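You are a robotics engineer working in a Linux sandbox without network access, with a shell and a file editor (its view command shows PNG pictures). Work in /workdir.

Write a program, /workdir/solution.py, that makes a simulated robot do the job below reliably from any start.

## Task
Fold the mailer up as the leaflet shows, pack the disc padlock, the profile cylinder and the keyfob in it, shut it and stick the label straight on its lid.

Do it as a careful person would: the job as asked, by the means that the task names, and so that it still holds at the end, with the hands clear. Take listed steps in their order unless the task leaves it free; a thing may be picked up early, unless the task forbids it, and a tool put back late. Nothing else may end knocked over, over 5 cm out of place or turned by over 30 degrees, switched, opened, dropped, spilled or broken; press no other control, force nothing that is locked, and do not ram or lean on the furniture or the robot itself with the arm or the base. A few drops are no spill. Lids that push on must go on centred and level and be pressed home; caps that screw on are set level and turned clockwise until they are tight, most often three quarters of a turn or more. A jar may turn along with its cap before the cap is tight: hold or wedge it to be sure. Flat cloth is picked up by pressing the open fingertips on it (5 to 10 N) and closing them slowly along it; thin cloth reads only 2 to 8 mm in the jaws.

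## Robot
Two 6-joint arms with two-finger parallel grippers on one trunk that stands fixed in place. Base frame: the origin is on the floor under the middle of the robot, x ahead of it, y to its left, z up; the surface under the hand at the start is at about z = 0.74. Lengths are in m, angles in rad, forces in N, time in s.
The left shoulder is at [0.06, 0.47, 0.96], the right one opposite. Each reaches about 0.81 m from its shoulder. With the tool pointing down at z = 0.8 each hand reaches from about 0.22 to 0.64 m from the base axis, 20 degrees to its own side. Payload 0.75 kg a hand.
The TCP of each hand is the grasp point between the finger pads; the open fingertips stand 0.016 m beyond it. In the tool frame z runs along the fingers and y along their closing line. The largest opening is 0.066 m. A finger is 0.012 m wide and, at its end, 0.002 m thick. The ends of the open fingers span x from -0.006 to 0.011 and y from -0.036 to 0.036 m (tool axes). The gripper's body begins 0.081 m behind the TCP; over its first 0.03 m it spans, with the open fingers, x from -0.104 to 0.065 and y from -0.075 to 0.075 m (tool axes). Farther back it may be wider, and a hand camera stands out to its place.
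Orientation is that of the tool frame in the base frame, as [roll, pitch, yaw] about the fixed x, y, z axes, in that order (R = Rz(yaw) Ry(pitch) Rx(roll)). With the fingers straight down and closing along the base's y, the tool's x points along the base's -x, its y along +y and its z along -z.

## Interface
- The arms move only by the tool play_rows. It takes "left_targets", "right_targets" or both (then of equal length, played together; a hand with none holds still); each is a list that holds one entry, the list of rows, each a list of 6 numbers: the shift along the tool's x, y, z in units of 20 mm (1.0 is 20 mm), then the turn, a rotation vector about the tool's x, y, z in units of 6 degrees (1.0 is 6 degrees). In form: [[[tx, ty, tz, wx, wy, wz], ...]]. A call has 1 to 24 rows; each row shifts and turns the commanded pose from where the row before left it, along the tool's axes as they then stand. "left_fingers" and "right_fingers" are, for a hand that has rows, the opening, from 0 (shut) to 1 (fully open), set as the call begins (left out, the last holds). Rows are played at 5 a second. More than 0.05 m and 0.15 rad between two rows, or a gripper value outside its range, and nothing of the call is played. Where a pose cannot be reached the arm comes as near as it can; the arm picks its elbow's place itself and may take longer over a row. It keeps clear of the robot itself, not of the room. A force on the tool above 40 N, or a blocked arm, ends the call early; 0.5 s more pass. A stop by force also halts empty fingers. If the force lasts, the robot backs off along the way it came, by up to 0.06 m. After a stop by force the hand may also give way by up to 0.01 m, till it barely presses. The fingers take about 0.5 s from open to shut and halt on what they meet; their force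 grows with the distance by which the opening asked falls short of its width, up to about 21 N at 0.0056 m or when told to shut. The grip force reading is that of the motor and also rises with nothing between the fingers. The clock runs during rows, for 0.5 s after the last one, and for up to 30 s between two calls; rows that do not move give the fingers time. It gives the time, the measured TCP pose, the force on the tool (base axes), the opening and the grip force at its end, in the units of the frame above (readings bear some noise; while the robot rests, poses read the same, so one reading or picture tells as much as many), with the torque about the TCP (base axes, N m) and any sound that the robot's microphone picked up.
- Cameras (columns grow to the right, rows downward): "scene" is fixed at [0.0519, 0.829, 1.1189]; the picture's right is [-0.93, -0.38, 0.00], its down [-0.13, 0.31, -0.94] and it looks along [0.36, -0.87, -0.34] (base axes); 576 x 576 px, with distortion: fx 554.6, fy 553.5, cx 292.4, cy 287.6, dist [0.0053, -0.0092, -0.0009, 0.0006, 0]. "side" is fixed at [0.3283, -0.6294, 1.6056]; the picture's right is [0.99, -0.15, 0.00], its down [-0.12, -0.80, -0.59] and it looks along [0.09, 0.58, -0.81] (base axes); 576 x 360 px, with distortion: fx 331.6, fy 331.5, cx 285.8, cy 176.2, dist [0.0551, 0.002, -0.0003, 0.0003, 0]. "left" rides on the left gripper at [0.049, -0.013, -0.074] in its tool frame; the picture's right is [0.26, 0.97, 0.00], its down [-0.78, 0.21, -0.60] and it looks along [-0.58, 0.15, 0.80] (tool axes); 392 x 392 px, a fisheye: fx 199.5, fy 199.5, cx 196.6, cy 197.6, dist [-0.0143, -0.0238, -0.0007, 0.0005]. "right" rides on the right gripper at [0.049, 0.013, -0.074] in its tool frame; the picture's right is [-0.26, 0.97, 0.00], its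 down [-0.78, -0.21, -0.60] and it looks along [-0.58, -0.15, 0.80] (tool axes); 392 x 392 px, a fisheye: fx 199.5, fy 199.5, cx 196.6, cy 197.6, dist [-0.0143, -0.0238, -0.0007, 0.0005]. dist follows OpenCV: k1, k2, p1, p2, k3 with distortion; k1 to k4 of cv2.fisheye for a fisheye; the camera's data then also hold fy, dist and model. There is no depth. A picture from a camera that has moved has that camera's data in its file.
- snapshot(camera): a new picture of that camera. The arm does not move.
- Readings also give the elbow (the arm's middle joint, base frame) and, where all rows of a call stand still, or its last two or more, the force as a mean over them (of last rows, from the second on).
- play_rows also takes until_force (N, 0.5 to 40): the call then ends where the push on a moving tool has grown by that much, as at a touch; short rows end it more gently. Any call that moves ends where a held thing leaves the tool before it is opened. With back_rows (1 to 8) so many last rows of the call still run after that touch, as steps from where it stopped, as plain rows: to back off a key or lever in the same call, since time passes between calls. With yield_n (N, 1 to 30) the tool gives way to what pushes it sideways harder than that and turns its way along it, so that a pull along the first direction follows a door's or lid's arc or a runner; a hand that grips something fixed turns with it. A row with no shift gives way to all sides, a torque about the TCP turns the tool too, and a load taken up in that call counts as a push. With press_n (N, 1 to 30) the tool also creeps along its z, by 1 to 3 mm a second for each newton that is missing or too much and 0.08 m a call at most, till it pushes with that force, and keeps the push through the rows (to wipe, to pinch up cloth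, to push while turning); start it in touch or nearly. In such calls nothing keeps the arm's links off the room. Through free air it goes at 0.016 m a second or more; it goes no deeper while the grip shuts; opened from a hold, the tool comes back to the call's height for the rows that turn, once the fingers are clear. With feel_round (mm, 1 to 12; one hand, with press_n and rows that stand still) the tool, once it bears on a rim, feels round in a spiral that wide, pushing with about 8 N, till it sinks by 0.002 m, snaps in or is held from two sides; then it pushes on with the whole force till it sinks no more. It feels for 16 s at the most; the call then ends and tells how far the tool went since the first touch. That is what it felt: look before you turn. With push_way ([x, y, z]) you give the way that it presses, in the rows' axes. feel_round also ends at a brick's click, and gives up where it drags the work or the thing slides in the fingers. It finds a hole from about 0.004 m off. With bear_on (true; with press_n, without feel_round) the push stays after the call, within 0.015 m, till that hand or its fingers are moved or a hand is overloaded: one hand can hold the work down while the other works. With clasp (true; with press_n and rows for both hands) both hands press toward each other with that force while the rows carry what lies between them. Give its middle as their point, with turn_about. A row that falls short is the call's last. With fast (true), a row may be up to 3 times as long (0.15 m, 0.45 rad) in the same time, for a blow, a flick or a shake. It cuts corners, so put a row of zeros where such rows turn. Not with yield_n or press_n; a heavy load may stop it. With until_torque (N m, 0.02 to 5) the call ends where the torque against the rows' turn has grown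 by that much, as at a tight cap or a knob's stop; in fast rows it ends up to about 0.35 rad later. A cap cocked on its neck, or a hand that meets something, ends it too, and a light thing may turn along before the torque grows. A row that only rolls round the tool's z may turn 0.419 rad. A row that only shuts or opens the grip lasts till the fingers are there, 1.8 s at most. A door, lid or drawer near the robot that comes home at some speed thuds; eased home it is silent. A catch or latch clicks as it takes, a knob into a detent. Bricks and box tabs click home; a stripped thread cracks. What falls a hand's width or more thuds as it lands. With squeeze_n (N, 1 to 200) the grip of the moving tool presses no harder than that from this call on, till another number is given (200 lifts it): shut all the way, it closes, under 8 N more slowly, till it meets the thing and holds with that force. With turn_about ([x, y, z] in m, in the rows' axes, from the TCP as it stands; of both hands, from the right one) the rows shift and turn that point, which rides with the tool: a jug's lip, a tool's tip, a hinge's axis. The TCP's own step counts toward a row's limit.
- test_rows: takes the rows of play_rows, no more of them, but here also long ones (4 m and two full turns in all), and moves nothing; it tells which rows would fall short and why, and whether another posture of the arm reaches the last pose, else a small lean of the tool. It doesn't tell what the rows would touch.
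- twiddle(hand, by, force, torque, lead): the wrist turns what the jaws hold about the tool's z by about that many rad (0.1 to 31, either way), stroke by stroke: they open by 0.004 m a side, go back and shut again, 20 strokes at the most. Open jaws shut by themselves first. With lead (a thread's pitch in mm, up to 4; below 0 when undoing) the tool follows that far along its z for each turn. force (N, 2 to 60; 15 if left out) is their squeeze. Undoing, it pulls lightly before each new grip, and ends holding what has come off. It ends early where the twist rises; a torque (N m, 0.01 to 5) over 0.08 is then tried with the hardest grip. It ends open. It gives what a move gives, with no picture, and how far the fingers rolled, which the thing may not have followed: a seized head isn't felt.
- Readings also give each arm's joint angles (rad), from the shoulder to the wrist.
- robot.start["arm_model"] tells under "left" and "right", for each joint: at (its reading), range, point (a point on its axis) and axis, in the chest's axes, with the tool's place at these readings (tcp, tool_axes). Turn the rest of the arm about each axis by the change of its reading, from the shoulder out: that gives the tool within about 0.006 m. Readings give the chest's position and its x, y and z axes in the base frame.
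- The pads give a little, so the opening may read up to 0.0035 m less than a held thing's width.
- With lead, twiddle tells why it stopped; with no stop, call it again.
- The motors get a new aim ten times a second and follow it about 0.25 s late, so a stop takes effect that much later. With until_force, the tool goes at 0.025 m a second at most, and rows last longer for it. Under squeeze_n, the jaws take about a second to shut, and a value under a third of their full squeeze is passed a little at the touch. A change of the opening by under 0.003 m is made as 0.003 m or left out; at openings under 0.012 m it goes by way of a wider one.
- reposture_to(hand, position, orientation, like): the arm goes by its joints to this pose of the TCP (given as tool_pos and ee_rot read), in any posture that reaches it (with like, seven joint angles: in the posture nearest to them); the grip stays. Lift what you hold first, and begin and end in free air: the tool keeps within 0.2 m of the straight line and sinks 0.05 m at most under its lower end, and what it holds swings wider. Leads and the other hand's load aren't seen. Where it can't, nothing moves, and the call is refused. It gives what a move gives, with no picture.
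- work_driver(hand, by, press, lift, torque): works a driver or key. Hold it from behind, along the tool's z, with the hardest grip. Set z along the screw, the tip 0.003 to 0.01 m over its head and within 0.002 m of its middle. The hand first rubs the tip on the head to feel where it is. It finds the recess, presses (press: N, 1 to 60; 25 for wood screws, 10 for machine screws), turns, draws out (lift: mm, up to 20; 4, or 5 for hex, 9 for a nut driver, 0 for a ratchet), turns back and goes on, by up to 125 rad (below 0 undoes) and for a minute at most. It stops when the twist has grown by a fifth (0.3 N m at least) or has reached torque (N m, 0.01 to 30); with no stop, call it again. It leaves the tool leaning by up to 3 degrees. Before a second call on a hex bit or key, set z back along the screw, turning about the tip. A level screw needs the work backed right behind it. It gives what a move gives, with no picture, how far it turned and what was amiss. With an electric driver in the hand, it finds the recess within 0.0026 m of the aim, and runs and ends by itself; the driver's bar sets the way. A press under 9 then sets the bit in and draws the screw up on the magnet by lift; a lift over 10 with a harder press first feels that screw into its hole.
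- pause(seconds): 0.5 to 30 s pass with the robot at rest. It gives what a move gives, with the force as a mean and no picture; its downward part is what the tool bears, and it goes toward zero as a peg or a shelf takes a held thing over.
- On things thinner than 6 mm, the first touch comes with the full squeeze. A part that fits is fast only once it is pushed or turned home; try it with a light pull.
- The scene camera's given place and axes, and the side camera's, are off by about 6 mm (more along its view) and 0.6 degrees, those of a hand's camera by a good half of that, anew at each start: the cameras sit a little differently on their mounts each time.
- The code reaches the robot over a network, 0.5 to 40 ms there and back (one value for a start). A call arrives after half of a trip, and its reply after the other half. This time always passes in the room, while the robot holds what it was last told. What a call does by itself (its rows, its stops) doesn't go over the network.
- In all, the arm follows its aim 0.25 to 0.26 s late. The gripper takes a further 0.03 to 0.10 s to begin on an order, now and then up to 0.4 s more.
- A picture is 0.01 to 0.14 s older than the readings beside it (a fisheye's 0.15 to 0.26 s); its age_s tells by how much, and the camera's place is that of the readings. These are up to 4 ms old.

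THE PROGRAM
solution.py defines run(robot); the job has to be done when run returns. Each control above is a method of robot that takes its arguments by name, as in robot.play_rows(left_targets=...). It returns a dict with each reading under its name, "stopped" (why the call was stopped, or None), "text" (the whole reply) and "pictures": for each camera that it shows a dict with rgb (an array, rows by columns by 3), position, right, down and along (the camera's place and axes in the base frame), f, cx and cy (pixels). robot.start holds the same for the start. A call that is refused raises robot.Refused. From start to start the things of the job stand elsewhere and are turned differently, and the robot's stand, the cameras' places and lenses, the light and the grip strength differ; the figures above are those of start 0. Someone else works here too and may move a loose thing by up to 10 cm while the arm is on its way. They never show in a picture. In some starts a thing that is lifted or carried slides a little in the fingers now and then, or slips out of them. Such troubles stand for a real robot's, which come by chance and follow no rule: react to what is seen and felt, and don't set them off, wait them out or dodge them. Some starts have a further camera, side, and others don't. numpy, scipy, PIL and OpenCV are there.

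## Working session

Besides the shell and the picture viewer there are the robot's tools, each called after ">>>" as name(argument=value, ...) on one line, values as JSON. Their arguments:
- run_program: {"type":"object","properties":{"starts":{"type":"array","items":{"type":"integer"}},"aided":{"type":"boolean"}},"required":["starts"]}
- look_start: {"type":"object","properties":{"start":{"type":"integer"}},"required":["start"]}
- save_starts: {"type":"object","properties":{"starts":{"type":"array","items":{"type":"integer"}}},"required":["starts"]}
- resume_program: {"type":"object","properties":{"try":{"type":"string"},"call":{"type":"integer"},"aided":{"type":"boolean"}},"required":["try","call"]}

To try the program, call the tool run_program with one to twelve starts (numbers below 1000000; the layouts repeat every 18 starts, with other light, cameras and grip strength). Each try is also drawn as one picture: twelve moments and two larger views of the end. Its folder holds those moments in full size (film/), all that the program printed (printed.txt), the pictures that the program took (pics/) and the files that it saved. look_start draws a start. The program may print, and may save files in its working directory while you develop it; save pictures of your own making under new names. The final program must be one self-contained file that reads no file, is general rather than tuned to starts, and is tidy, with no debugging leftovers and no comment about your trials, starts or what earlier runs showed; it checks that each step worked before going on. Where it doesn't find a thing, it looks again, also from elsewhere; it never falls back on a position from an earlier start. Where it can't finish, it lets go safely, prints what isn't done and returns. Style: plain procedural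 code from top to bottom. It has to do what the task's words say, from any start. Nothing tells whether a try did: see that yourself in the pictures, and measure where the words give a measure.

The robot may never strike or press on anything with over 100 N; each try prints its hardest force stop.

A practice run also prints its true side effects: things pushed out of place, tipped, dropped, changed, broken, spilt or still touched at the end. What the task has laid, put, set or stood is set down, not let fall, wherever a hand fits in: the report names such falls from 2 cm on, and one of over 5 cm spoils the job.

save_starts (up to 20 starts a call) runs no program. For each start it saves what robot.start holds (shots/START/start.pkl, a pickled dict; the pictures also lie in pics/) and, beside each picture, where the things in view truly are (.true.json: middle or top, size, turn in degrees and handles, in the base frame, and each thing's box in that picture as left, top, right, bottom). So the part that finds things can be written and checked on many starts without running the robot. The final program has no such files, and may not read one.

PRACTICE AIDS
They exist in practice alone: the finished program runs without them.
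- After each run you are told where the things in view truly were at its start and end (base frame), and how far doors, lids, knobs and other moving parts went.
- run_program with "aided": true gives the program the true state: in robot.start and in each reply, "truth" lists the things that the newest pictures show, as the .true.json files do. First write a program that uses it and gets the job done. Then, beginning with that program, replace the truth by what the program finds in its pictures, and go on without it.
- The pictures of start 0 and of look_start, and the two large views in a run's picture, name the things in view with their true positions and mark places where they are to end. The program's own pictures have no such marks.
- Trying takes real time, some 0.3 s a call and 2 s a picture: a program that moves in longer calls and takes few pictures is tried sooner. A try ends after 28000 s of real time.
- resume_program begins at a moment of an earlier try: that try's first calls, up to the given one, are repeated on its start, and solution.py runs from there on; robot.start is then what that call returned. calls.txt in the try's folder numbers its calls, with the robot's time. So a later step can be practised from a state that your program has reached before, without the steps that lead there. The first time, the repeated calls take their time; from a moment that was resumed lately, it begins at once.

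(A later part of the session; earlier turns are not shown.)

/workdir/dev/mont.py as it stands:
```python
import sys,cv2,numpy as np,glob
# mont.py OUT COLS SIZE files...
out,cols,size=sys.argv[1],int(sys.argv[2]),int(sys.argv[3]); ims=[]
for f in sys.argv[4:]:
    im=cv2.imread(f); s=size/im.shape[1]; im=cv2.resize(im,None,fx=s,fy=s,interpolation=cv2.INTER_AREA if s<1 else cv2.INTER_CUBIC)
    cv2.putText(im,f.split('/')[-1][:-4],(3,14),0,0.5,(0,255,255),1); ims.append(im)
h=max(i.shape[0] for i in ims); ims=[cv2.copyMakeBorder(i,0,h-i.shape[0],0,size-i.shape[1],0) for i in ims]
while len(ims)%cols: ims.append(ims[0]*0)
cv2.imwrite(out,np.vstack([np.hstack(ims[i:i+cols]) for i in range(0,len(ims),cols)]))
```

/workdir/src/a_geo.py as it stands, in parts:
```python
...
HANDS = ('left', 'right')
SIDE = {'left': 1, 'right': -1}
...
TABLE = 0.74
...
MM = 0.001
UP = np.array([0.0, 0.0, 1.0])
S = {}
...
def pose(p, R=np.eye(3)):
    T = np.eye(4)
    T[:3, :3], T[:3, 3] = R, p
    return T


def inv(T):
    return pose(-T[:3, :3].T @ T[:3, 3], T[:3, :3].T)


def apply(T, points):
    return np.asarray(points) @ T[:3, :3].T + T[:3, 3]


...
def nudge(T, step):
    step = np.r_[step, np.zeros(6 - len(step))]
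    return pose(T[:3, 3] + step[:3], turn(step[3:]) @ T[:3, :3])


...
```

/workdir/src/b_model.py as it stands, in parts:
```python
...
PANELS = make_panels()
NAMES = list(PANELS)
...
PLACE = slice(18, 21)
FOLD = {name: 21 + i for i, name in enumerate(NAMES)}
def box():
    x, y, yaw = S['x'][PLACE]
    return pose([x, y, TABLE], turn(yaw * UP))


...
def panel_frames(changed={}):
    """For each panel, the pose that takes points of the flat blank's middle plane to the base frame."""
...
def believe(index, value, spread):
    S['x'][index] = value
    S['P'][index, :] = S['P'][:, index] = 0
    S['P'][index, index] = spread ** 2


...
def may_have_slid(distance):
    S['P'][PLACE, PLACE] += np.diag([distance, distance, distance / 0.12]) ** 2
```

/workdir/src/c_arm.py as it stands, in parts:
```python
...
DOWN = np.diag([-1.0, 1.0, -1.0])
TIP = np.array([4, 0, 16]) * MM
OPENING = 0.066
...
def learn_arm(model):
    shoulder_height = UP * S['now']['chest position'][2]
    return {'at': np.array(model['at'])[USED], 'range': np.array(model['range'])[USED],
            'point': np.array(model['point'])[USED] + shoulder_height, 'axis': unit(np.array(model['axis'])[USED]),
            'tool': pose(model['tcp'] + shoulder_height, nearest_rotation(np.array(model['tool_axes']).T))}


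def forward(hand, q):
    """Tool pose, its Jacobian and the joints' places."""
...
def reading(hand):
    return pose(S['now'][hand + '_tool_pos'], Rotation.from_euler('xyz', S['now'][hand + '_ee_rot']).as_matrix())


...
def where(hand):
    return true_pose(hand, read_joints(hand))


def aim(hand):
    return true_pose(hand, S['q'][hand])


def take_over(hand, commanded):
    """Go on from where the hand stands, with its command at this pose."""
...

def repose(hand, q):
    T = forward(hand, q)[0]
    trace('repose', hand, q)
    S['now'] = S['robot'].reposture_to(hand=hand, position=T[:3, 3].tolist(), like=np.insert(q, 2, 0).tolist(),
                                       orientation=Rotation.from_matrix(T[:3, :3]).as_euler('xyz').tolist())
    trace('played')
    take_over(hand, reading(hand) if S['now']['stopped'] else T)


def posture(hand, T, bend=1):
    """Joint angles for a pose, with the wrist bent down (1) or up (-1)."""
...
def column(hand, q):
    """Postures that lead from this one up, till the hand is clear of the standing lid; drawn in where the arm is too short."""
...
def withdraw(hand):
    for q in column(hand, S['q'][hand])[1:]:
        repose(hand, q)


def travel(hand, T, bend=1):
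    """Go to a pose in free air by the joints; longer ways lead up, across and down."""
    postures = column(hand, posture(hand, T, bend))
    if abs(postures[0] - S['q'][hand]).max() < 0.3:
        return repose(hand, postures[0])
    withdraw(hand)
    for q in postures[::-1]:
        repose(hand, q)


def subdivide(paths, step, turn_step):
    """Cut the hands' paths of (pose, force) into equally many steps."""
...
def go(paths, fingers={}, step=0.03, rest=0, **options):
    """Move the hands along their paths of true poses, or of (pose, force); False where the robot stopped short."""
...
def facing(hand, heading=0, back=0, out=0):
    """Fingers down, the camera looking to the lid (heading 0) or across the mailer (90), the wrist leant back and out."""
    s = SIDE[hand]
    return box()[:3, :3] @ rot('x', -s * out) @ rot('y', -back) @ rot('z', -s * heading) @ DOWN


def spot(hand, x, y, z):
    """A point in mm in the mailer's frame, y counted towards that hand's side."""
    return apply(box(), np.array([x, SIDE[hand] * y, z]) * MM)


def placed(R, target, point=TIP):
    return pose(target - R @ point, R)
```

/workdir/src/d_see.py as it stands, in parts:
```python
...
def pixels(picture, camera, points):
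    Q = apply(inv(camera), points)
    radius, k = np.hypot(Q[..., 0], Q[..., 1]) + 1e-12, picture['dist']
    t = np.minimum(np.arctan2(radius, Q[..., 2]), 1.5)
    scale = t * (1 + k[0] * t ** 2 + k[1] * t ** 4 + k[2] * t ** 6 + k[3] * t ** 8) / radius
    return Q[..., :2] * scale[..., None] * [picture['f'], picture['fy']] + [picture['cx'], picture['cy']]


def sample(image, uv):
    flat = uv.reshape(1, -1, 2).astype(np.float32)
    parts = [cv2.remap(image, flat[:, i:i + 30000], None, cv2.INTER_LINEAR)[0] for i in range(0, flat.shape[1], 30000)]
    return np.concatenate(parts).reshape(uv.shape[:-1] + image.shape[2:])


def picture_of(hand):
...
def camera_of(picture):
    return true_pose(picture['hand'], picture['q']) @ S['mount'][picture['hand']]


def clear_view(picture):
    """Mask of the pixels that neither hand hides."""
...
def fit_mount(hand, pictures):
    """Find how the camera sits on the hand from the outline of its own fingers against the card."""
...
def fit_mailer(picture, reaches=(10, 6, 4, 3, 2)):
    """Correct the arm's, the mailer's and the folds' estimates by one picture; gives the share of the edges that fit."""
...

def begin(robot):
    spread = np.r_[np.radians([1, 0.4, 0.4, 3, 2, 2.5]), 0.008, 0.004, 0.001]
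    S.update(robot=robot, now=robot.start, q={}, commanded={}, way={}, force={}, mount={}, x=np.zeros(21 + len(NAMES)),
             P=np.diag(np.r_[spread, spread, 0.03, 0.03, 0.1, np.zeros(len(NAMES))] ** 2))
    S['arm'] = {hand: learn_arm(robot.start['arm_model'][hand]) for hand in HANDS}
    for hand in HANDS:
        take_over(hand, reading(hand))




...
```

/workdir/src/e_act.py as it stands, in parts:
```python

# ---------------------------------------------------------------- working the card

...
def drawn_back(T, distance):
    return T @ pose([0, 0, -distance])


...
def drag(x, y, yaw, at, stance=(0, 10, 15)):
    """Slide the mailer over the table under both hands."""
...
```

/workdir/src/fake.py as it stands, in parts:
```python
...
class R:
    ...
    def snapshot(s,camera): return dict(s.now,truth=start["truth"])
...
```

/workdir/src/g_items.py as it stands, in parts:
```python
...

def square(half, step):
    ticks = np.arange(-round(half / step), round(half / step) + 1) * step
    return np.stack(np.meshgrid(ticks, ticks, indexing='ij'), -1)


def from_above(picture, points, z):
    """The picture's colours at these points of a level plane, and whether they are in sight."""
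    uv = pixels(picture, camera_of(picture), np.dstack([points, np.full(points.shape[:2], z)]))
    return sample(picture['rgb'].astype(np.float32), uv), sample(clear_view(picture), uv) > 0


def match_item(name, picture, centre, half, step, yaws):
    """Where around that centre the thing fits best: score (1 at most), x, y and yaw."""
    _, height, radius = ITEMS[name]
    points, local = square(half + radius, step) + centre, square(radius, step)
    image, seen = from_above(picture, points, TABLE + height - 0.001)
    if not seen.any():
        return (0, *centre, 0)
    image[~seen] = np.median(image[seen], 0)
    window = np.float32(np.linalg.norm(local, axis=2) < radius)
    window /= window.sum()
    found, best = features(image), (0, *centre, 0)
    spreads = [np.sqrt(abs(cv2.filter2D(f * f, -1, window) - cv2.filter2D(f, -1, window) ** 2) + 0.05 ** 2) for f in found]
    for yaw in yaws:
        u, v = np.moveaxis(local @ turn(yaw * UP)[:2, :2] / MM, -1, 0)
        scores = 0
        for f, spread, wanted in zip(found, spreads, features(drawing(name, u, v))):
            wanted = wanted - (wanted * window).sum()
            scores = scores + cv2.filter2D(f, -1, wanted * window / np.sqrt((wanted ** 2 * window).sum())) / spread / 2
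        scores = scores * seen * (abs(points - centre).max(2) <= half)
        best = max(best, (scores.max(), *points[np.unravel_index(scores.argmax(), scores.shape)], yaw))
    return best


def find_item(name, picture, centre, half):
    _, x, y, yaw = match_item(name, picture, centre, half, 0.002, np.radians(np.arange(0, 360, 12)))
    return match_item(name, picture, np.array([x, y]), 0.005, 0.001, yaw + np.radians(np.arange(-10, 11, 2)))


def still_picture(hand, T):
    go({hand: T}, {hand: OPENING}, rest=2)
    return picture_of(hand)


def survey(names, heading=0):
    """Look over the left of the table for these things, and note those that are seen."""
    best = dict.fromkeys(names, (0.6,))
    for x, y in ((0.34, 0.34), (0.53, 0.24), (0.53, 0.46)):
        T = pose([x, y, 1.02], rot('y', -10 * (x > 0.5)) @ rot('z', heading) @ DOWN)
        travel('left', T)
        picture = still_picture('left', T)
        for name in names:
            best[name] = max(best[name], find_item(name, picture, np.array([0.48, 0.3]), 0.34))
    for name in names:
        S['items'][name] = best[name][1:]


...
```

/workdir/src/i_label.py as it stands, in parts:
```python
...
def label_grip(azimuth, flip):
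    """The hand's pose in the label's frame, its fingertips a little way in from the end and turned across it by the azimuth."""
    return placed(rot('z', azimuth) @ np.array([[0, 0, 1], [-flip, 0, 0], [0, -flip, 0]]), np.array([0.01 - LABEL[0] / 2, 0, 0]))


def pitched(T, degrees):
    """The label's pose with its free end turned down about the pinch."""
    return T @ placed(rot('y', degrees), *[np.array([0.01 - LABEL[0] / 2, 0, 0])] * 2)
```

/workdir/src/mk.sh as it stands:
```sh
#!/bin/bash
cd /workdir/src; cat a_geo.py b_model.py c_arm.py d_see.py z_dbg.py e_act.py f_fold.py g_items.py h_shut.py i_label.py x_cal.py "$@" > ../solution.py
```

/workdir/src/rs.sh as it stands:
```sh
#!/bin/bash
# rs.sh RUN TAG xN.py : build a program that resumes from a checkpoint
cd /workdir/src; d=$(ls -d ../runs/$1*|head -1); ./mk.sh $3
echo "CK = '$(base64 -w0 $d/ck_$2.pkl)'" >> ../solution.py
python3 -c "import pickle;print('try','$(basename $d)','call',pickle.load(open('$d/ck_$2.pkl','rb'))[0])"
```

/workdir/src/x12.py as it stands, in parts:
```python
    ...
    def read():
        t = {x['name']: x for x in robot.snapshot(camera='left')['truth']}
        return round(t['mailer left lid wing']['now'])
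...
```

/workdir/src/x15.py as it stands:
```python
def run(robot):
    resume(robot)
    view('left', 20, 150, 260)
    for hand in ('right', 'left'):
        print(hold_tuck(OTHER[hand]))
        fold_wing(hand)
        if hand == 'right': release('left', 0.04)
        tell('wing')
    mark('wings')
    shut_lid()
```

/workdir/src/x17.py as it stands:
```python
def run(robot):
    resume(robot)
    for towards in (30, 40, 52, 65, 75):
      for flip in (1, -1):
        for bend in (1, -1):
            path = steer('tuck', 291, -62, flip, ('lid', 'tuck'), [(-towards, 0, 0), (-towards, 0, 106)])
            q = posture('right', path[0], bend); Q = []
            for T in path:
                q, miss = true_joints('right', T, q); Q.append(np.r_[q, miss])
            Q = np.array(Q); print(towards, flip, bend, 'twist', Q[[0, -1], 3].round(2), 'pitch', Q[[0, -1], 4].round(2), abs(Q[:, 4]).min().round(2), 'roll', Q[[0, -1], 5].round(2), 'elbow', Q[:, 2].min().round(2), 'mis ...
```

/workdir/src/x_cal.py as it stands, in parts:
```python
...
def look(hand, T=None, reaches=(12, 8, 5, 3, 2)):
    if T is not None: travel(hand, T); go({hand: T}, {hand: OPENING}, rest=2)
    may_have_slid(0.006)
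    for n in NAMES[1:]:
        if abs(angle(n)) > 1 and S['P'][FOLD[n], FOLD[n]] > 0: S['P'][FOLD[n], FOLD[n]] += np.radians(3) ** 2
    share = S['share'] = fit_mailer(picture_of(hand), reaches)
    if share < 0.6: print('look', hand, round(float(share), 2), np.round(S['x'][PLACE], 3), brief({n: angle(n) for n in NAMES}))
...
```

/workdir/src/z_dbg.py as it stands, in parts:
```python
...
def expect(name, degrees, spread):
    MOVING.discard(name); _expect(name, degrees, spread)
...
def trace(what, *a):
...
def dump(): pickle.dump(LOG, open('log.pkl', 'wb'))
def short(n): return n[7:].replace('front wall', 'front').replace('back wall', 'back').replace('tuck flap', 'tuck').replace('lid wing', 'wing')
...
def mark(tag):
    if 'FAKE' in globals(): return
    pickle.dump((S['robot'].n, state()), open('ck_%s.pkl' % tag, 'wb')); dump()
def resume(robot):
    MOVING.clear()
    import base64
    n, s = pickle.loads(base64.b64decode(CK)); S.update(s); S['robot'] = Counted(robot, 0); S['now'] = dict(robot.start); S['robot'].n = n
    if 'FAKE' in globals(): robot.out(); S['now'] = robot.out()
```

>>> resume_program(try="055_start5", call=730, aided=true)

```text
start 5: the program ran to its end; ended at 1031 s after 44 calls; force stops 0; side effects: order label is still touched; picture: runs/056_start5/film.png
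truly, at the start (base frame, m): mailer middle [0.329, 0.079, 0.741], turned -78.0 degrees; disc padlock middle [0.541, 0.305, 0.749], turned 28.0 degrees; mailer inside top [0.333, 0.08, 0.743], turned -78.0 degrees; profile cylinder middle [0.515, 0.435, 0.748], turned -169.0 degrees; keyfob middle [0.647, 0.292, 0.748], turned 92.0 degrees; label middle [0.461, -0.342, 0.815], turned -91.0 degrees; mailer right front ear middle [0.264, -0.065, 0.741], turned to -0.0 degrees (shut 90.0, open 0.0); mailer right outer wall middle [0.358, -0.055, 0.741], turned to 0.0 degrees (shut 90.0, open 0.0); mailer right wall top middle [0.366, -0.091, 0.741], turned to 0.0 degrees (shut 90.0, open 0.0); mailer front wall middle [0.236, 0.059, 0.741], turned to 0.0 degrees (shut 90.0, open 0.0); mailer right inner wall middle [0.373, -0.126, 0.741], turned to 0.0 degrees (shut 90.0, open 0.0); mailer right back ear middle [0.447, -0.026, 0.741], turned to 0.0 degrees (shut 90.0, open 0.0); mailer left back ear middle [0.394, 0.224, 0.741], turned to 0.0 degrees (shut 90.0, open 0.0); mailer left lid wing middle [0.489, 0.233, 0.741], turned to 0.0 degrees (shut 90.0, open 0.0); mailer left wall top middle [0.292, 0.249, 0.741], turned to 0.0 degrees (shut 90.0, open 0.0); mailer left inner wall middle [0.285, 0.285, 0.741], turned to 0.0 degrees (shut 90.0, open 0.0)
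truly, at the end (base frame, m): label middle [0.43, -0.341, 0.931], turned -91.0 degrees; mailer left wall top middle [0.4, 0.187, 0.809], turned to 79.7 degrees (shut 90.0, open 0.0); mailer left outer wall middle [0.4, 0.19, 0.775], turned to 89.7 degrees (shut 90.0, open 0.0); mailer left inner wall middle [0.4, 0.183, 0.777], turned to 99.6 degrees (shut 90.0, open 0.0); mailer left lid wing middle [0.401, 0.173, 0.782], turned to 102.6 degrees (shut 90.0, open 0.0); label feeder middle [0.487, -0.342, 0.777], turned -90.0 degrees; mailer lid middle [0.405, 0.087, 0.806], turned to 91.5 degrees (shut 90.0, open 0.0); mailer back wall middle [0.465, 0.089, 0.775], turned to 90.7 degrees (shut 90.0, open 0.0); mailer tuck flap middle [0.345, 0.084, 0.774], turned to 88.1 degrees (shut 90.0, open 0.0); mailer front wall middle [0.342, 0.084, 0.775], turned to 89.6 degrees (shut 90.0, open 0.0); mailer right outer wall middle [0.408, -0.016, 0.775], turned to 89.7 degrees (shut 90.0, open 0.0)
truly, parts that move: mailer right front ear turns from 90 (shut) to 0 (open) degrees: -0 at the start, -0 to -0 on the way, -0 at the end; mailer right outer wall turns from 90 (shut) to 0 (open) degrees: 0 at the start, 0 to 89.7 on the way, 89.7 at the end; mailer right wall top turns from 90 (shut) to 0 (open) degrees: 0 at the start, 0 to 80.7 on the way, 80.7 at the end; mailer front wall turns from 90 (shut) to 0 (open) degrees: 0 at the start, 0 to 90 on the way, 89.6 at the end; mailer right inner wall turns from 90 (shut) to 0 (open) degrees: 0 at the start, 0 to 98.6 on the way, 98.6 at the end; mailer right back ear turns from 90 (shut) to 0 (open) degrees: 0 at the start, 0 to 0 on the way, 0 at the end; mailer left back ear turns from 90 (shut) to 0 (open) degrees: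 0 at the start, 0 to 0 on the way, 0 at the end; mailer left lid wing turns from 90 (shut) to 0 (open) degrees: 0 at the start, 0 to 102.6 on the way, 102.6 at the end
[ 0.4629 -0.3392  0.8181] [-0.      0.     -0.5034]
astride [0.461, -0.342, 0.815] -91.0 0 [0.814, 0.816] [0.487, -0.342, 0.777] tip [ 0.4148 -0.3392  0.8167] 0.0296
pinched [0.461, -0.342, 0.816] -91.0 0 [0.815, 0.817] [0.487, -0.342, 0.777] tip [ 0.4151 -0.3392  0.8161] 0.0034
up [0.457, -0.342, 0.825] -91.0 16 [0.815, 0.834] [0.487, -0.342, 0.777] tip [ 0.4133 -0.3393  0.8303] 0.0
up [0.439, -0.34, 0.838] -91.0 24 [0.815, 0.861] [0.487, -0.342, 0.777] tip [ 0.396  -0.3376  0.858 ] 0.0
up [0.421, -0.341, 0.866] -91.0 41 [0.831, 0.901] [0.487, -0.342, 0.777] tip [ 0.3848 -0.3387  0.8973] 0.0
up [0.423, -0.339, 0.917] -90.0 41 [0.882, 0.952] [0.487, -0.342, 0.777] tip [ 0.386  -0.3368  0.9475] 0.0
level [0.43, -0.341, 0.931] -91.0 22 [0.914, 0.948] [0.487, -0.342, 0.777] tip [ 0.3857 -0.3382  0.9477] 0.0
```

```bash
cd /workdir/runs/056_start5 && python3 - <<'E'
import cv2,glob
for f in sorted(glob.glob('pics/*scene.png'))[-7:]:
    cv2.imwrite('/workdir/v/s'+f[5:8]+'.png',cv2.imread(f)[250:500,270:520])
E
python3 ../../dev/mont.py /workdir/v/a.jpg 4 380 $(ls /workdir/v/s[0-9][0-9][0-9].png | tail -6) $(ls pics/*right.png | tail -6 | sed -n '1p;2p;4p;6p') $(ls fit*|tail -1); rm /workdir/v/s[0-9][0-9][0-9].png
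```

```text
(no output)
```

View /workdir/v/a.jpg

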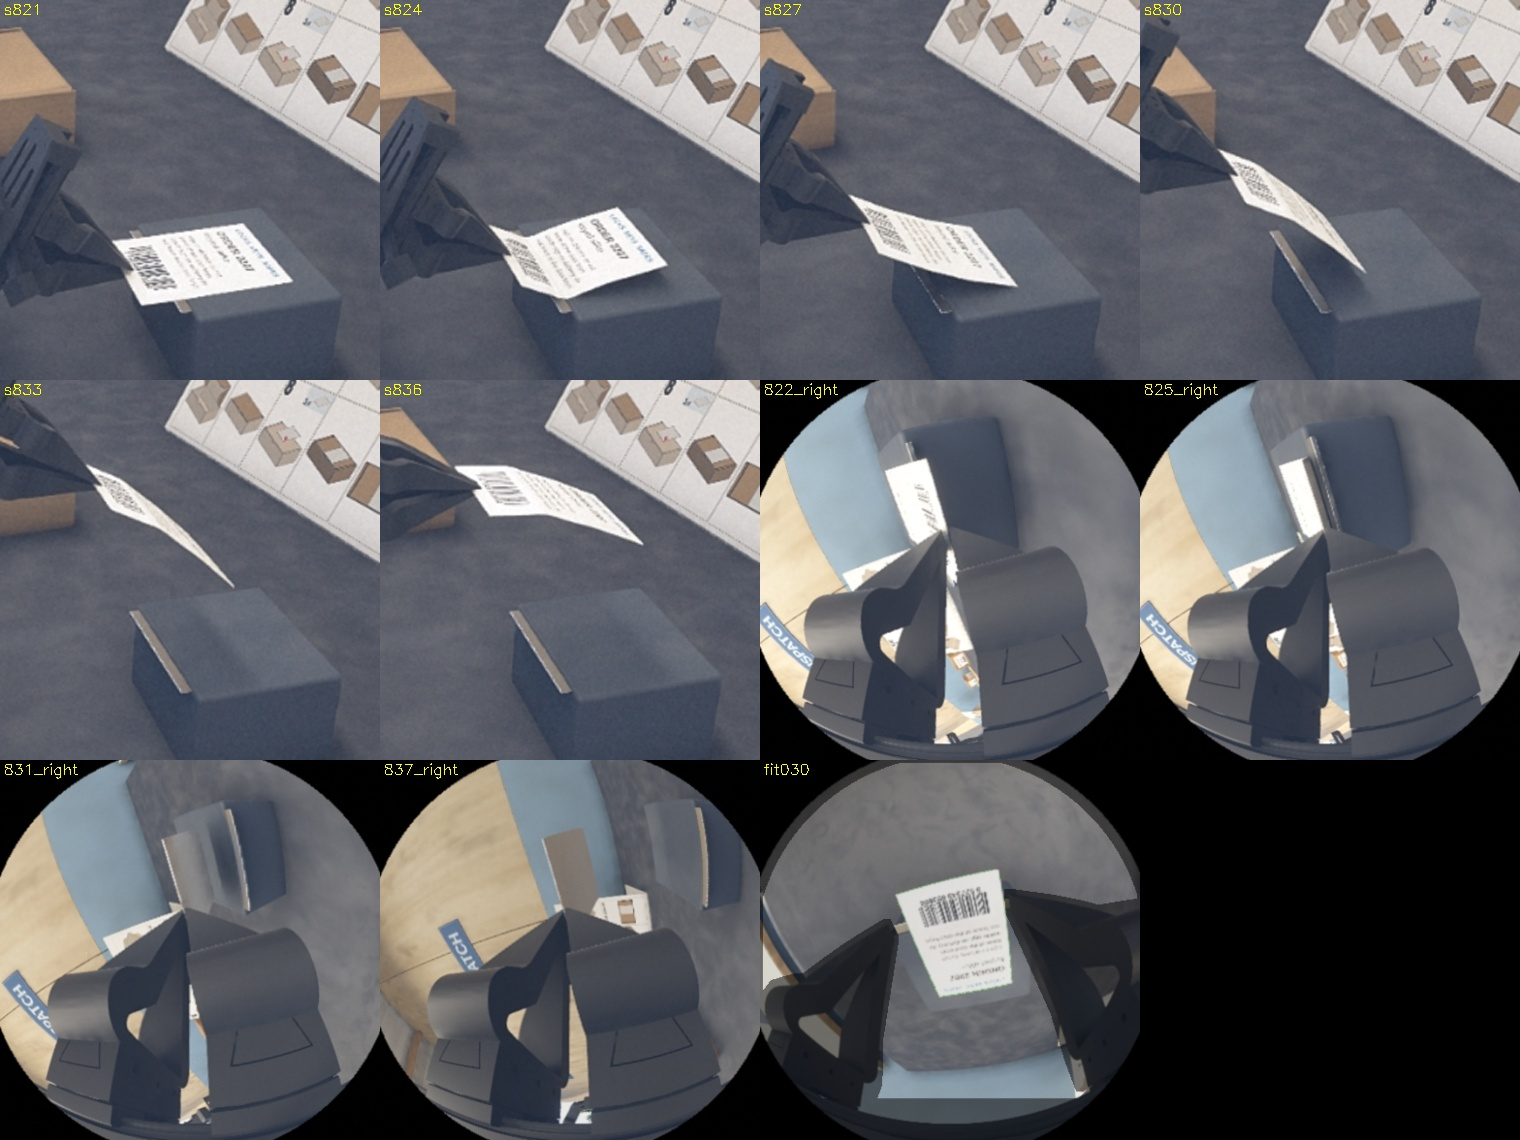

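```bash
cd /workdir/src && cat > x16.py <<'E'
def lab(tag):
    t = {}
    for cam in ('scene', 'left', 'right'):
        t.update({x['name']: x for x in S['robot'].snapshot(camera=cam).get('truth', [])})
    x = t.get('label', {})
    if 'FAKE' not in globals(): print(tag, (apply(inv(box()), x['centre']) * 1000).round(), round(x['yaw'] + 90 - np.degrees(S['x'][PLACE][2]), 1), x.get('tilt'), x.get('foot_top_z'), 'tip', (apply(inv(box()) @ where('right'), TIP) * 1000).round(), t['mailer']['centre'] if 'mailer' in t else '')
    return x
def run(robot):
    resume(robot)
    for n, a in (('lid', 91), ('tuck', 89), ('left wing', 102), ('right wing', 102)): expect(n, a, 1)
    L = box() @ pose([0.0016, -0.02, 0.068])
    def held(lift, dy=0):
        chord = np.radians(lift)
        tip = np.array([0.057 - 0.1032 * np.cos(chord), dy, 0.1032 * np.sin(chord)])
        return placed((pitched(L, 28) @ label_grip(0, 1))[:3, :3], apply(L, tip))
    go({'right': [nudge(held(39), UP * 0.06), nudge(held(39), UP * 0.012)]})
    V = placed(facing('left', 90, 0, 12), spot('left', 30, 30, 110))
    travel('left', V); look('left', V); lab('hover'); mark('hover')
    for a in (39, 30, 20, 12, 6):
        go({'right': held(a)}, step=0.008, rest=1); lab('%d' % a)
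    go({'right': held(6, 0.006)}, rest=2); lab('slid')
    go({'right': held(6)}, rest=2); lab('back')
    go({'left': V}, {'left': 0.05})
    for x in (42, 14, -12):
        P = placed(facing('left', 0, -12, 0), spot('left', x, -20, 68))
        go({'left': [nudge(P, UP * 0.02), P, (P, -UP * 8), nudge(P, UP * 0.015)]}, step=0.01); lab('pressed')
    P = placed(facing('left', 0, -12, 0), spot('left', 0, -20, 68))
    go({'left': [P, (P, -UP * 8)]}); mark('pressed')
    T = aim('right')
    go({'right': T}, {'right': 0.008}, rest=2); lab('open')
    go({'right': nudge(T, -L[:3, 0] * 0.04 - UP * 0.003)}, step=0.005); lab('out')
    go({'left': nudge(P, UP * 0.06)}); lab('free')
    dump()
E
./rs.sh 056_start5 lifted x16.py; python3 fake.py 5 | grep -v '^--'
```

```text
try 056_start5 call 771
   0 NEAR LIMIT/JUMP right [-22. -20. 193.] [ 1.33  0.86  0.99  1.95 -1.17 -3.04] [ 0.01  0.11 -0.2   0.04 -0.05 -0.09]
   3.7 REPOSE other left 13 [ 33.  27. 170.]
   4.4 CLOSE other left 0 [ 30.  30. 110.]
   5.5 CLOSE other right 1 [-22. -20. 139.]
   30.9 CLOSE slab right 8 [-84. -20.  76.]
calls 26 time 32.2
```

```bash
cd /workdir/src && python3 - <<'E'
s=open('x16.py').read()
s=s.replace("label_grip(0, 1)","label_grip(0, -1)").replace("spot('left', 30, 30, 110)","spot('left', 58, 30, 110)").replace("facing('left', 90, 0, 12)","facing('left', 90, -5, 5)")
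s=s.replace("    L = box() @","""    L = S['label']; T = pitched(L, 28) @ label_grip(0, -1)
    travel('right', nudge(drawn_back(T, 0.04), UP * 0.02), -1)
    go({'right': drawn_back(T, 0.03)}, {'right': 0.03})
    go({'right': T}, step=0.01)
    go({'right': T}, {'right': 0}, rest=4)
    go({'right': [nudge(T, UP * z - L[:3, 0] * d) for d, z in ((0.005, 0.01), (0.02, 0.04), (0.03, 0.1))]}, step=0.01)
    L = box() @""").replace("UP * 0.06), nudge(held(39)","UP * 0.035), nudge(held(39)").replace("-L[:3, 0] * 0.04 - UP * 0.003","-L[:3, 0] * 0.035 + UP * 0.003")
open('x16.py','w').write(s)
E
./rs.sh 056_start5 found x16.py; python3 fake.py 5 | grep -v '^--'
```

```text
try 056_start5 call 748
   0 REPOSE feeder right 12 [ -38. -424.  117.]
   0.7 CLOSE feeder right -4 [ -29. -425.   92.]
calls 36 time 38.4
```

>>> resume_program(try="056_start5", call=748, aided=true)

```text
start 5: the program ran to its end; ended at 1069 s after 77 calls; force stops 0; side effects: none; picture: runs/057_start5/film.png
truly, at the start (base frame, m): mailer middle [0.329, 0.079, 0.741], turned -78.0 degrees; disc padlock middle [0.541, 0.305, 0.749], turned 28.0 degrees; mailer inside top [0.333, 0.08, 0.743], turned -78.0 degrees; profile cylinder middle [0.515, 0.435, 0.748], turned -169.0 degrees; keyfob middle [0.647, 0.292, 0.748], turned 92.0 degrees; label middle [0.461, -0.342, 0.815], turned -91.0 degrees; mailer right front ear middle [0.264, -0.065, 0.741], turned to -0.0 degrees (shut 90.0, open 0.0); mailer right outer wall middle [0.358, -0.055, 0.741], turned to 0.0 degrees (shut 90.0, open 0.0); mailer right wall top middle [0.366, -0.091, 0.741], turned to 0.0 degrees (shut 90.0, open 0.0); mailer front wall middle [0.236, 0.059, 0.741], turned to 0.0 degrees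 (shut 90.0, open 0.0); mailer right inner wall middle [0.373, -0.126, 0.741], turned to 0.0 degrees (shut 90.0, open 0.0); mailer right back ear middle [0.447, -0.026, 0.741], turned to 0.0 degrees (shut 90.0, open 0.0); mailer left back ear middle [0.394, 0.224, 0.741], turned to 0.0 degrees (shut 90.0, open 0.0); mailer left lid wing middle [0.489, 0.233, 0.741], turned to 0.0 degrees (shut 90.0, open 0.0); mailer left wall top middle [0.292, 0.249, 0.741], turned to 0.0 degrees (shut 90.0, open 0.0); mailer left inner wall middle [0.285, 0.285, 0.741], turned to 0.0 degrees (shut 90.0, open 0.0)
truly, at the end (base frame, m): mailer middle [0.403, 0.088, 0.741], turned -87.0 degrees; label middle [0.407, 0.065, 0.808], turned -88.0 degrees; mailer front wall middle [0.341, 0.084, 0.775], turned to 89.6 degrees (shut 90.0, open 0.0); mailer tuck flap middle [0.344, 0.085, 0.774], turned to 88.1 degrees (shut 90.0, open 0.0); mailer lid middle [0.403, 0.088, 0.806], turned to 91.5 degrees (shut 90.0, open 0.0); mailer right wall top middle [0.408, -0.013, 0.809], turned to 80.7 degrees (shut 90.0, open 0.0); mailer right lid wing middle [0.408, 0.001, 0.782], turned to 102.4 degrees (shut 90.0, open 0.0); mailer back wall middle [0.464, 0.091, 0.775], turned to 90.7 degrees (shut 90.0, open 0.0); mailer right inner wall middle [0.407, -0.009, 0.777], turned to 98.6 degrees (shut 90.0, open 0.0); mailer right outer wall middle [0.408, -0.016, 0.775], turned to 89.7 degrees (shut 90.0, open 0.0); mailer left wall top middle [0.398, 0.188, 0.809], turned to 79.7 degrees (shut 90.0, open 0.0); mailer left front ear middle [0.364, 0.186, 0.774], turned to 89.6 degrees (shut 90.0, open 0.0); mailer left lid wing middle [0.399, 0.174, 0.782], turned to 102.6 degrees (shut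 90.0, open 0.0); mailer left inner wall middle [0.398, 0.184, 0.777], turned to 99.5 degrees (shut 90.0, open 0.0); mailer left outer wall middle [0.398, 0.191, 0.775], turned to 89.7 degrees (shut 90.0, open 0.0); leaflet middle [0.813, 0.044, 0.873], turned -81.0 degrees
truly, parts that move: mailer right front ear turns from 90 (shut) to 0 (open) degrees: -0 at the start, -0 to -0 on the way, -0 at the end; mailer right outer wall turns from 90 (shut) to 0 (open) degrees: 0 at the start, 0 to 89.7 on the way, 89.7 at the end; mailer right wall top turns from 90 (shut) to 0 (open) degrees: 0 at the start, 0 to 80.7 on the way, 80.7 at the end; mailer front wall turns from 90 (shut) to 0 (open) degrees: 0 at the start, 0 to 89.6 on the way, 89.6 at the end; mailer right inner wall turns from 90 (shut) to 0 (open) degrees: 0 at the start, 0 to 98.6 on the way, 98.6 at the end; mailer right back ear turns from 90 (shut) to 0 (open) degrees: 0 at the start, 0 to 0 on the way, 0 at the end; mailer left back ear turns from 90 (shut) to 0 (open) degrees: 0 at the start, 0 to 0 on the way, 0 at the end; mailer left lid wing turns from 90 (shut) to 0 (open) degrees: 0 at the start, 0 to 102.6 on the way, 102.6 at the end
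hover [ 13. -27. 110.] -0.6 42 [0.815, 0.885] tip [-23. -24. 142.] 
39 [ 16. -28.  99.] -0.6 37 [0.807, 0.872] tip [-23. -25. 128.] 
30 [ 12. -25.  94.] -0.6 29 [0.808, 0.861] tip [-31. -22. 117.] 
20 [  6. -24.  88.] -0.6 18 [0.81, 0.846] tip [-39. -21. 102.] [0.404, 0.087, 0.741]
12 [  4. -24.  81.] -0.6 5 [0.81, 0.832] tip [-43. -22.  88.] [0.404, 0.087, 0.741]
6 [  3. -25.  76.] -0.6 2 [0.807, 0.825] tip [-43. -21.  81.] [0.404, 0.087, 0.741]
slid [  4. -21.  76.] -1.6 2 [0.807, 0.825] tip [-42. -17.  81.] [0.404, 0.09, 0.741]
back [  3. -23.  76.] -0.6 2 [0.807, 0.825] tip [-44. -20.  81.] [0.403, 0.088, 0.741]
pressed [  3. -23.  77.] -0.6 2 [0.807, 0.826] tip [-44. -20.  82.] [0.403, 0.088, 0.741]
pressed [  3. -23.  77.] -0.6 1 [0.807, 0.826] tip [-44. -20.  82.] [0.403, 0.088, 0.741]
pressed [  3. -23.  77.] -0.6 1 [0.807, 0.826] tip [-44. -20.  82.] [0.403, 0.088, 0.741]
open [  2. -24.  75.] -0.6 2 [0.807, 0.824] tip [-43. -21.  83.] [0.403, 0.088, 0.741]
out [  1. -24.  69.] -0.6 2 [0.807, 0.811] tip [-79. -21.  83.] [0.403, 0.088, 0.741]
free [  1. -24.  68.] -0.6 2 [0.806, 0.811] tip [-79. -21.  83.] [0.403, 0.088, 0.741]
```

```bash
cd /workdir/runs/057_start5 && L=($(ls pics/*left.png)); n=${#L[@]}; python3 ../../dev/mont.py /workdir/v/a.jpg 4 390 $(ls fit*|tail -1) ${L[$((n-13))]} ${L[$((n-11))]} ${L[$((n-10))]} ${L[$((n-9))]} ${L[$((n-3))]} ${L[$((n-2))]} ${L[$((n-1))]}
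```

```text
(no output)
```

View /workdir/v/a.jpg

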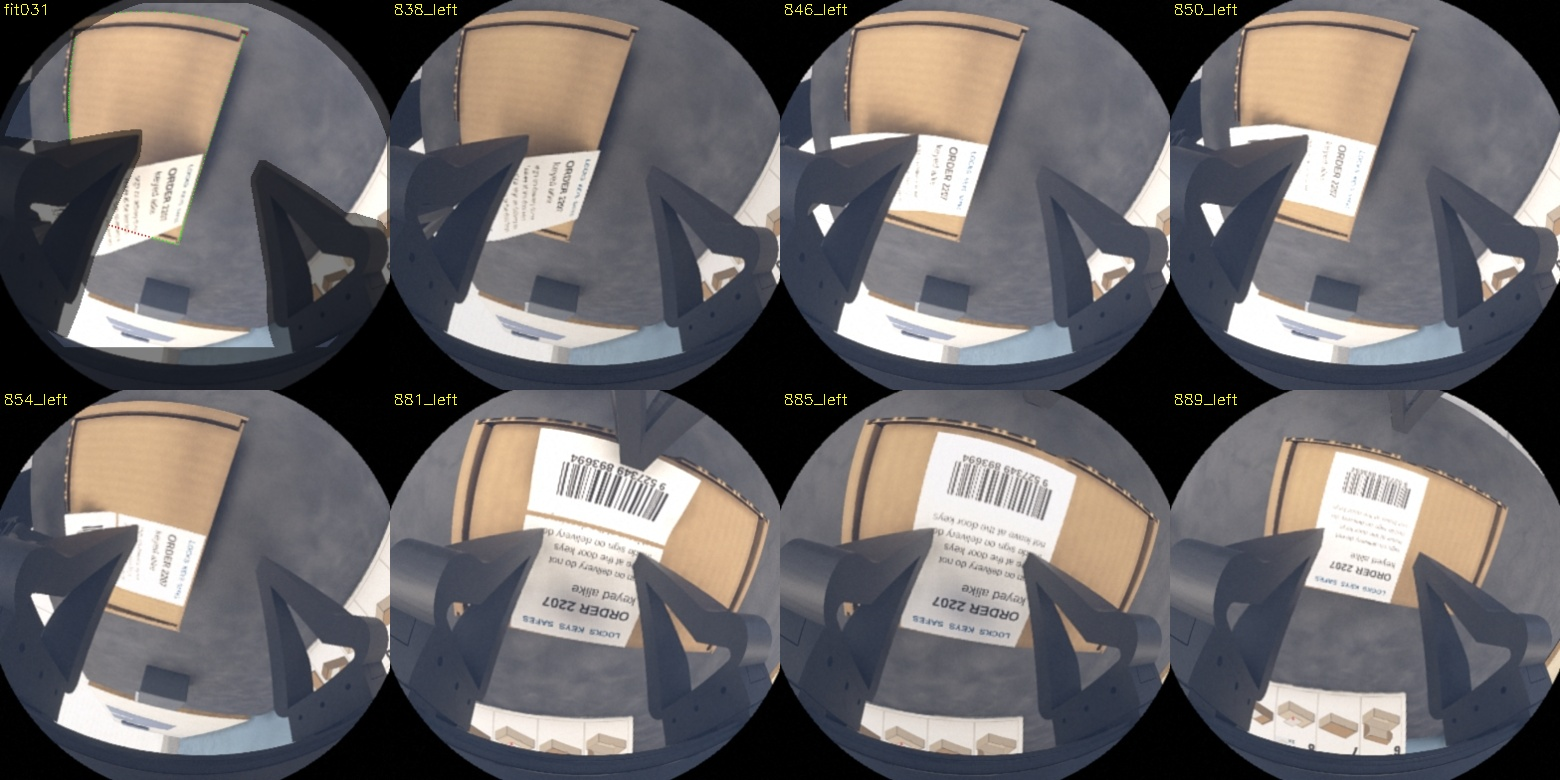

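```bash
cd /workdir/src && mkdir -p old && cp *.py old/ && git init -q . 2>/dev/null; rm -f x6.py x7.py x8.py x9.py x10.py x11.py x12.py x13.py x14.py x15.py x17.py x_cal.py
python3 - <<'E'
import re
def sub(f,a,b,n=1):
    s=open(f).read(); assert a in s,(f,a); open(f,'w').write(s.replace(a,b) if n==0 else s.replace(a,b,n))
# debugging lines get a tag, so that the final build drops them
for f in ('c_arm.py','d_see.py','i_label.py'):
    s=open(f).read(); open(f,'w').write(re.sub(r"(?m)^(\s*trace\(.*)$",r"\1 #dbg",s))
sub('c_arm.py','''def repose(hand, q):
    T = forward(hand, q)[0]
''','''def repose(hand, q):
    """Go to a posture by the joints; False where the robot stopped short."""
    T = forward(hand, q)[0]
''')
sub('c_arm.py','''    take_over(hand, reading(hand) if S['now']['stopped'] else T)
''','''    take_over(hand, reading(hand) if S['now']['stopped'] else T)
    return not S['now']['stopped']
''')
sub('c_arm.py','''    postures = column(hand, posture(hand, T, bend))
    if abs(postures[0] - S['q'][hand]).max() < 0.3:
        return repose(hand, postures[0])
    withdraw(hand)
    for q in postures[::-1]:
        repose(hand, q)
''','''    postures = column(hand, posture(hand, T, bend))
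    if abs(postures[0] - S['q'][hand]).max() < 0.3 and repose(hand, postures[0]):
        return
    for _ in range(2):
        withdraw(hand)
        if all(repose(hand, q) for q in postures[::-1]):
            return
    raise RuntimeError('the way of the %s arm is blocked' % hand)
''')
s=open('d_see.py').read()
i=s.index('def begin(robot):'); s=s[:i]+'''def square(half, step):
    ticks = np.arange(-round(half / step), round(half / step) + 1) * step
    return np.stack(np.meshgrid(ticks, ticks, indexing='ij'), -1)


def from_above(picture, points, z):
    """The picture's colours at these points of a level plane, and whether they are in sight."""
    uv = pixels(picture, camera_of(picture), np.dstack([points, np.full(points.shape[:2], z)]))
    return sample(picture['rgb'].astype(np.float32), uv), sample(clear_view(picture), uv) > 0


CELL = 0.004
GRID = np.stack(np.meshgrid(np.arange(0, 0.8, CELL), np.arange(-0.6, 0.6, CELL), indexing='ij'), -1)


def card_votes(picture):
    """For each cell of the table: 1 where card is seen that way, -1 where something else is, 0 where it is out of sight."""
    image, seen = from_above(picture, GRID, TABLE)
    red, green, blue = np.moveaxis(image, -1, 0)
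    return np.float32(np.where((red > 1.15 * blue + 8) & (red > green), 1, -1) * seen)


def silhouette(picture, changed={}):
    """The cells of the table that the mailer hides from the camera."""
    eye, cells = camera_of(picture)[:3, 3], np.zeros(GRID.shape[:2], np.float32)
    for name, frame in panel_frames(changed).items():
        outline = PANELS[name][3]
        rim = np.linspace(outline, np.roll(outline, -1, 0), 6, axis=1).reshape(-1, 2) @ frame[:3, :2].T + frame[:3, 3] - eye
        rim = eye[:2] + rim[:, :2] * (TABLE - eye[2]) / np.minimum(rim[:, 2:], -0.01)
        cv2.fillPoly(cells, [np.int32((rim - GRID[0, 0])[:, ::-1] / CELL * 16)], 1, shift=4)
    return cells


def search_mailer(pictures, turns):
    """Move the mailer's estimate to where its silhouette matches best, turned by one of these angles."""
    votes, start, best = [np.pad(card_votes(picture), 60) for picture in pictures], S['x'][PLACE].copy(), (-np.inf,)
    for yaw in start[2] + np.radians(turns):
        S['x'][PLACE] = start[0], start[1], yaw
        shapes = [silhouette(picture) for picture in pictures]
        scores = sum(cv2.matchTemplate(seen, 2 * shape - cv2.dilate(shape, np.ones((21, 21), np.uint8)), cv2.TM_CCORR)
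                     for seen, shape in zip(votes, shapes))
        best = max(best, (scores.max(), *(start[:2] + (np.array(np.unravel_index(scores.argmax(), scores.shape)) - 60) * CELL), yaw))
    believe(PLACE, best[1:], [0.02, 0.02, 0.08])


def search_folds(picture, choices):
    """Where one of these sets of fold angles explains the silhouette clearly better than the estimate does, take it."""
    votes = card_votes(picture)
    gains = [(votes * (silhouette(picture, changed) - silhouette(picture))).sum() for changed in choices]
    trace('folds', choices, gains) #dbg
    if max(gains) > 60:
        for name, degrees in choices[int(np.argmax(gains))].items():
            expect(name, degrees, 8)


def still_picture(hand, T):
    go({hand: T}, {hand: OPENING}, rest=2)
    return picture_of(hand)


def fit_or_forget(picture, reaches):
    """Fit the mailer to the picture; where too little fits, the estimate is left as it was."""
    before = S['x'].copy(), S['P'].copy()
    share = fit_mailer(picture, reaches)
    trace('share', picture['hand'], share) #dbg
    if share < 0.5:
        S['x'], S['P'] = before
    return share >= 0.5


def look(hand, x=-25, y=200, z=110, choices=(), far=False):
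    """Measure the mailer from beside it; where it isn't as it was left, search for it, and from higher up."""
    for name in NAMES:
        if S['P'][FOLD[name], FOLD[name]] > 0:
            S['P'][FOLD[name], FOLD[name]] += np.radians(3) ** 2
    may_have_slid(0.006)
    for attempt in range(3):
        T = placed(facing(hand, 90, -5, 0), spot(hand, x, y + 25 * attempt, z + 60 * attempt))
        travel(hand, T)
        picture = still_picture(hand, T)
        if attempt:
            search_mailer([picture], np.arange(-30, 31, 3))
            search_mailer([picture], np.arange(-4, 5))
        if choices:
            search_folds(picture, choices)
        if fit_or_forget(picture, (25, 15, 8, 5, 3, 2) if far or attempt else (12, 8, 5, 3, 2)):
            return picture
    raise RuntimeError('the mailer is not seen in the shape it should have')


def calibrate():
    """Find the flat blank, and by its outline how the cameras sit and how far the arms' readings are off."""
    for height, y in ((0.99, 0.17), (1.05, 0.22)):
        for hand, s in SIDE.items():
            repose(hand, posture(hand, pose([0.33, s * y, height], DOWN)))
        S['x'][PLACE] = 0.3, 0, 0
        search_mailer([picture_of(hand) for hand in HANDS], np.arange(-60, 61, 3))
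        go({hand: pose([0.36, s * 0.3, 0.95], DOWN) for hand, s in SIDE.items()})
        if all([calibrate_arm(hand) for hand in HANDS]):
            return True
    return False


def calibrate_arm(hand):
    middle, s, pictures = box()[:3, 3], SIDE[hand], []
    for x, y, z, heading, out, opening in ((80, 50, 190, 0, 10, 66), (100, 100, 150, 90, 0, 66), (60, 130, 80, 90, 30, 33), (60, 160, 80, 0, 35, 66)):
        T = pose(middle + np.array([x, s * y, z]) * MM, box()[:3, :3].T @ facing(hand, heading, 0, out))
        go({hand: T}, {hand: opening * MM}, rest=2)
        pictures.append(picture_of(hand))
    go({hand: [nudge(T, UP * 0.05), pose([0.38, s * 0.25, 0.92], DOWN)]})
    fit_mount(hand, pictures)
    return sum(fit_or_forget(picture, (30, 25, 15, 8, 5, 3, 2)[2 * (k > 1):]) for k, picture in enumerate(pictures)) >= 3


def begin(robot):
    spread = np.r_[np.radians([1, 0.4, 0.4, 3, 2, 2.5]), 0.008, 0.004, 0.001]
    S.update(robot=robot, now=robot.start, q={}, commanded={}, way={}, force={}, mount={}, items={},
             x=np.zeros(21 + len(NAMES)), P=np.diag(np.r_[spread, spread, np.zeros(3 + len(NAMES))] ** 2))
    S['arm'] = {hand: learn_arm(robot.start['arm_model'][hand]) for hand in HANDS}
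    for hand in HANDS:
        take_over(hand, reading(hand))
'''
open('d_see.py','w').write(s)
s=open('e_act.py').read(); s='\n\n'+s[s.index('# ---------------------------------------------------------------- working the card'):]
s+='''

def slide_to(x, y, at, seen_from):
    for _ in range(4):
        drag(x, y, 0, at, (90, 0, 0))
        look('left', seen_from, 190, 150, far=True)
        look('right', seen_from, 190, 110)
        if (abs(S['x'][PLACE] - [x, y, 0]) < [0.01, 0.012, 0.07]).all():
            return True
    return False
'''
open('e_act.py','w').write(s)
sub('b_model.py','''    S['P'][index, index] = spread ** 2
''','''    S['P'][index, index] = np.diag(np.square(spread)) if np.ndim(spread) else spread ** 2
''')
s=open('g_items.py').read()
s=s[:s.index('def square(')]+s[s.index('def match_item('):]
s=s[:s.index('def still_picture(')]+s[s.index('def survey('):]
open('g_items.py','w').write(s)
E
grep -n "show\|tell\|print\|mark" f_fold.py g_items.py h_shut.py e_act.py | cut -c1-140
```

```text
f_fold.py:13:        tell('missed')
f_fold.py:31:    wait(25); tell('top')
f_fold.py:54:    wait(25); tell('top')
f_fold.py:132:    print(grip_front(holder, 88)); held = aim(holder)
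f_fold.py:138:    print(pinch(hand, path[0]))
f_fold.py:140:    release(hand, 0.04); tell('released')
f_fold.py:149:    print(grip_side(holder))
f_fold.py:158:    go({hand: path}); tell("level")
f_fold.py:163:    go({hand: [placed(R, spot(hand, -28, 106, z), outside) for z in (42, 28)]}, step=0.012); mark('down' + hand)
f_fold.py:172:        go({hand: [T, nudge(T, UP * 0.003), nudge(T, UP * 0.007)]}, {hand: 0}, rest=5); show(hand)
f_fold.py:184:    release(hand, 0.028); tell('open')
g_items.py:100:        print(name, round(float(score), 2), np.round(noted, 3), np.round(S['items'][name], 3), lean)
g_items.py:110:        go({'left': seen}, {'left': 0}, rest=4); show('left')
g_items.py:131:    go({'left': (T, -UP * 4)}, step=0.004, rest=1); show('left')
h_shut.py:32:    go({hand: path}); insist(hand, path[-1], 0.008); wait(8); tell('top'); show(hand)
h_shut.py:47:    go({'right': tuck_grip('right', (0, 0), (0, 98))}); tell('rolled')
h_shut.py:52:    release('right', 0.009); tell('corner'); mark('corner')
h_shut.py:58:        go({'left': [corner_grip(*stage, 0.046) for stage in between(stages, 4)]}); tell(str(stages[-1])); show('left')
h_shut.py:61:        go({'left': (nudge(T, -UP * 0.005), -UP * k * 1.5)}, {'left': 0.052}, rest=1); tell('press'); show('left')
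h_shut.py:62:    go({'left': nudge(T, UP * 0.05)}); tell('free')
```

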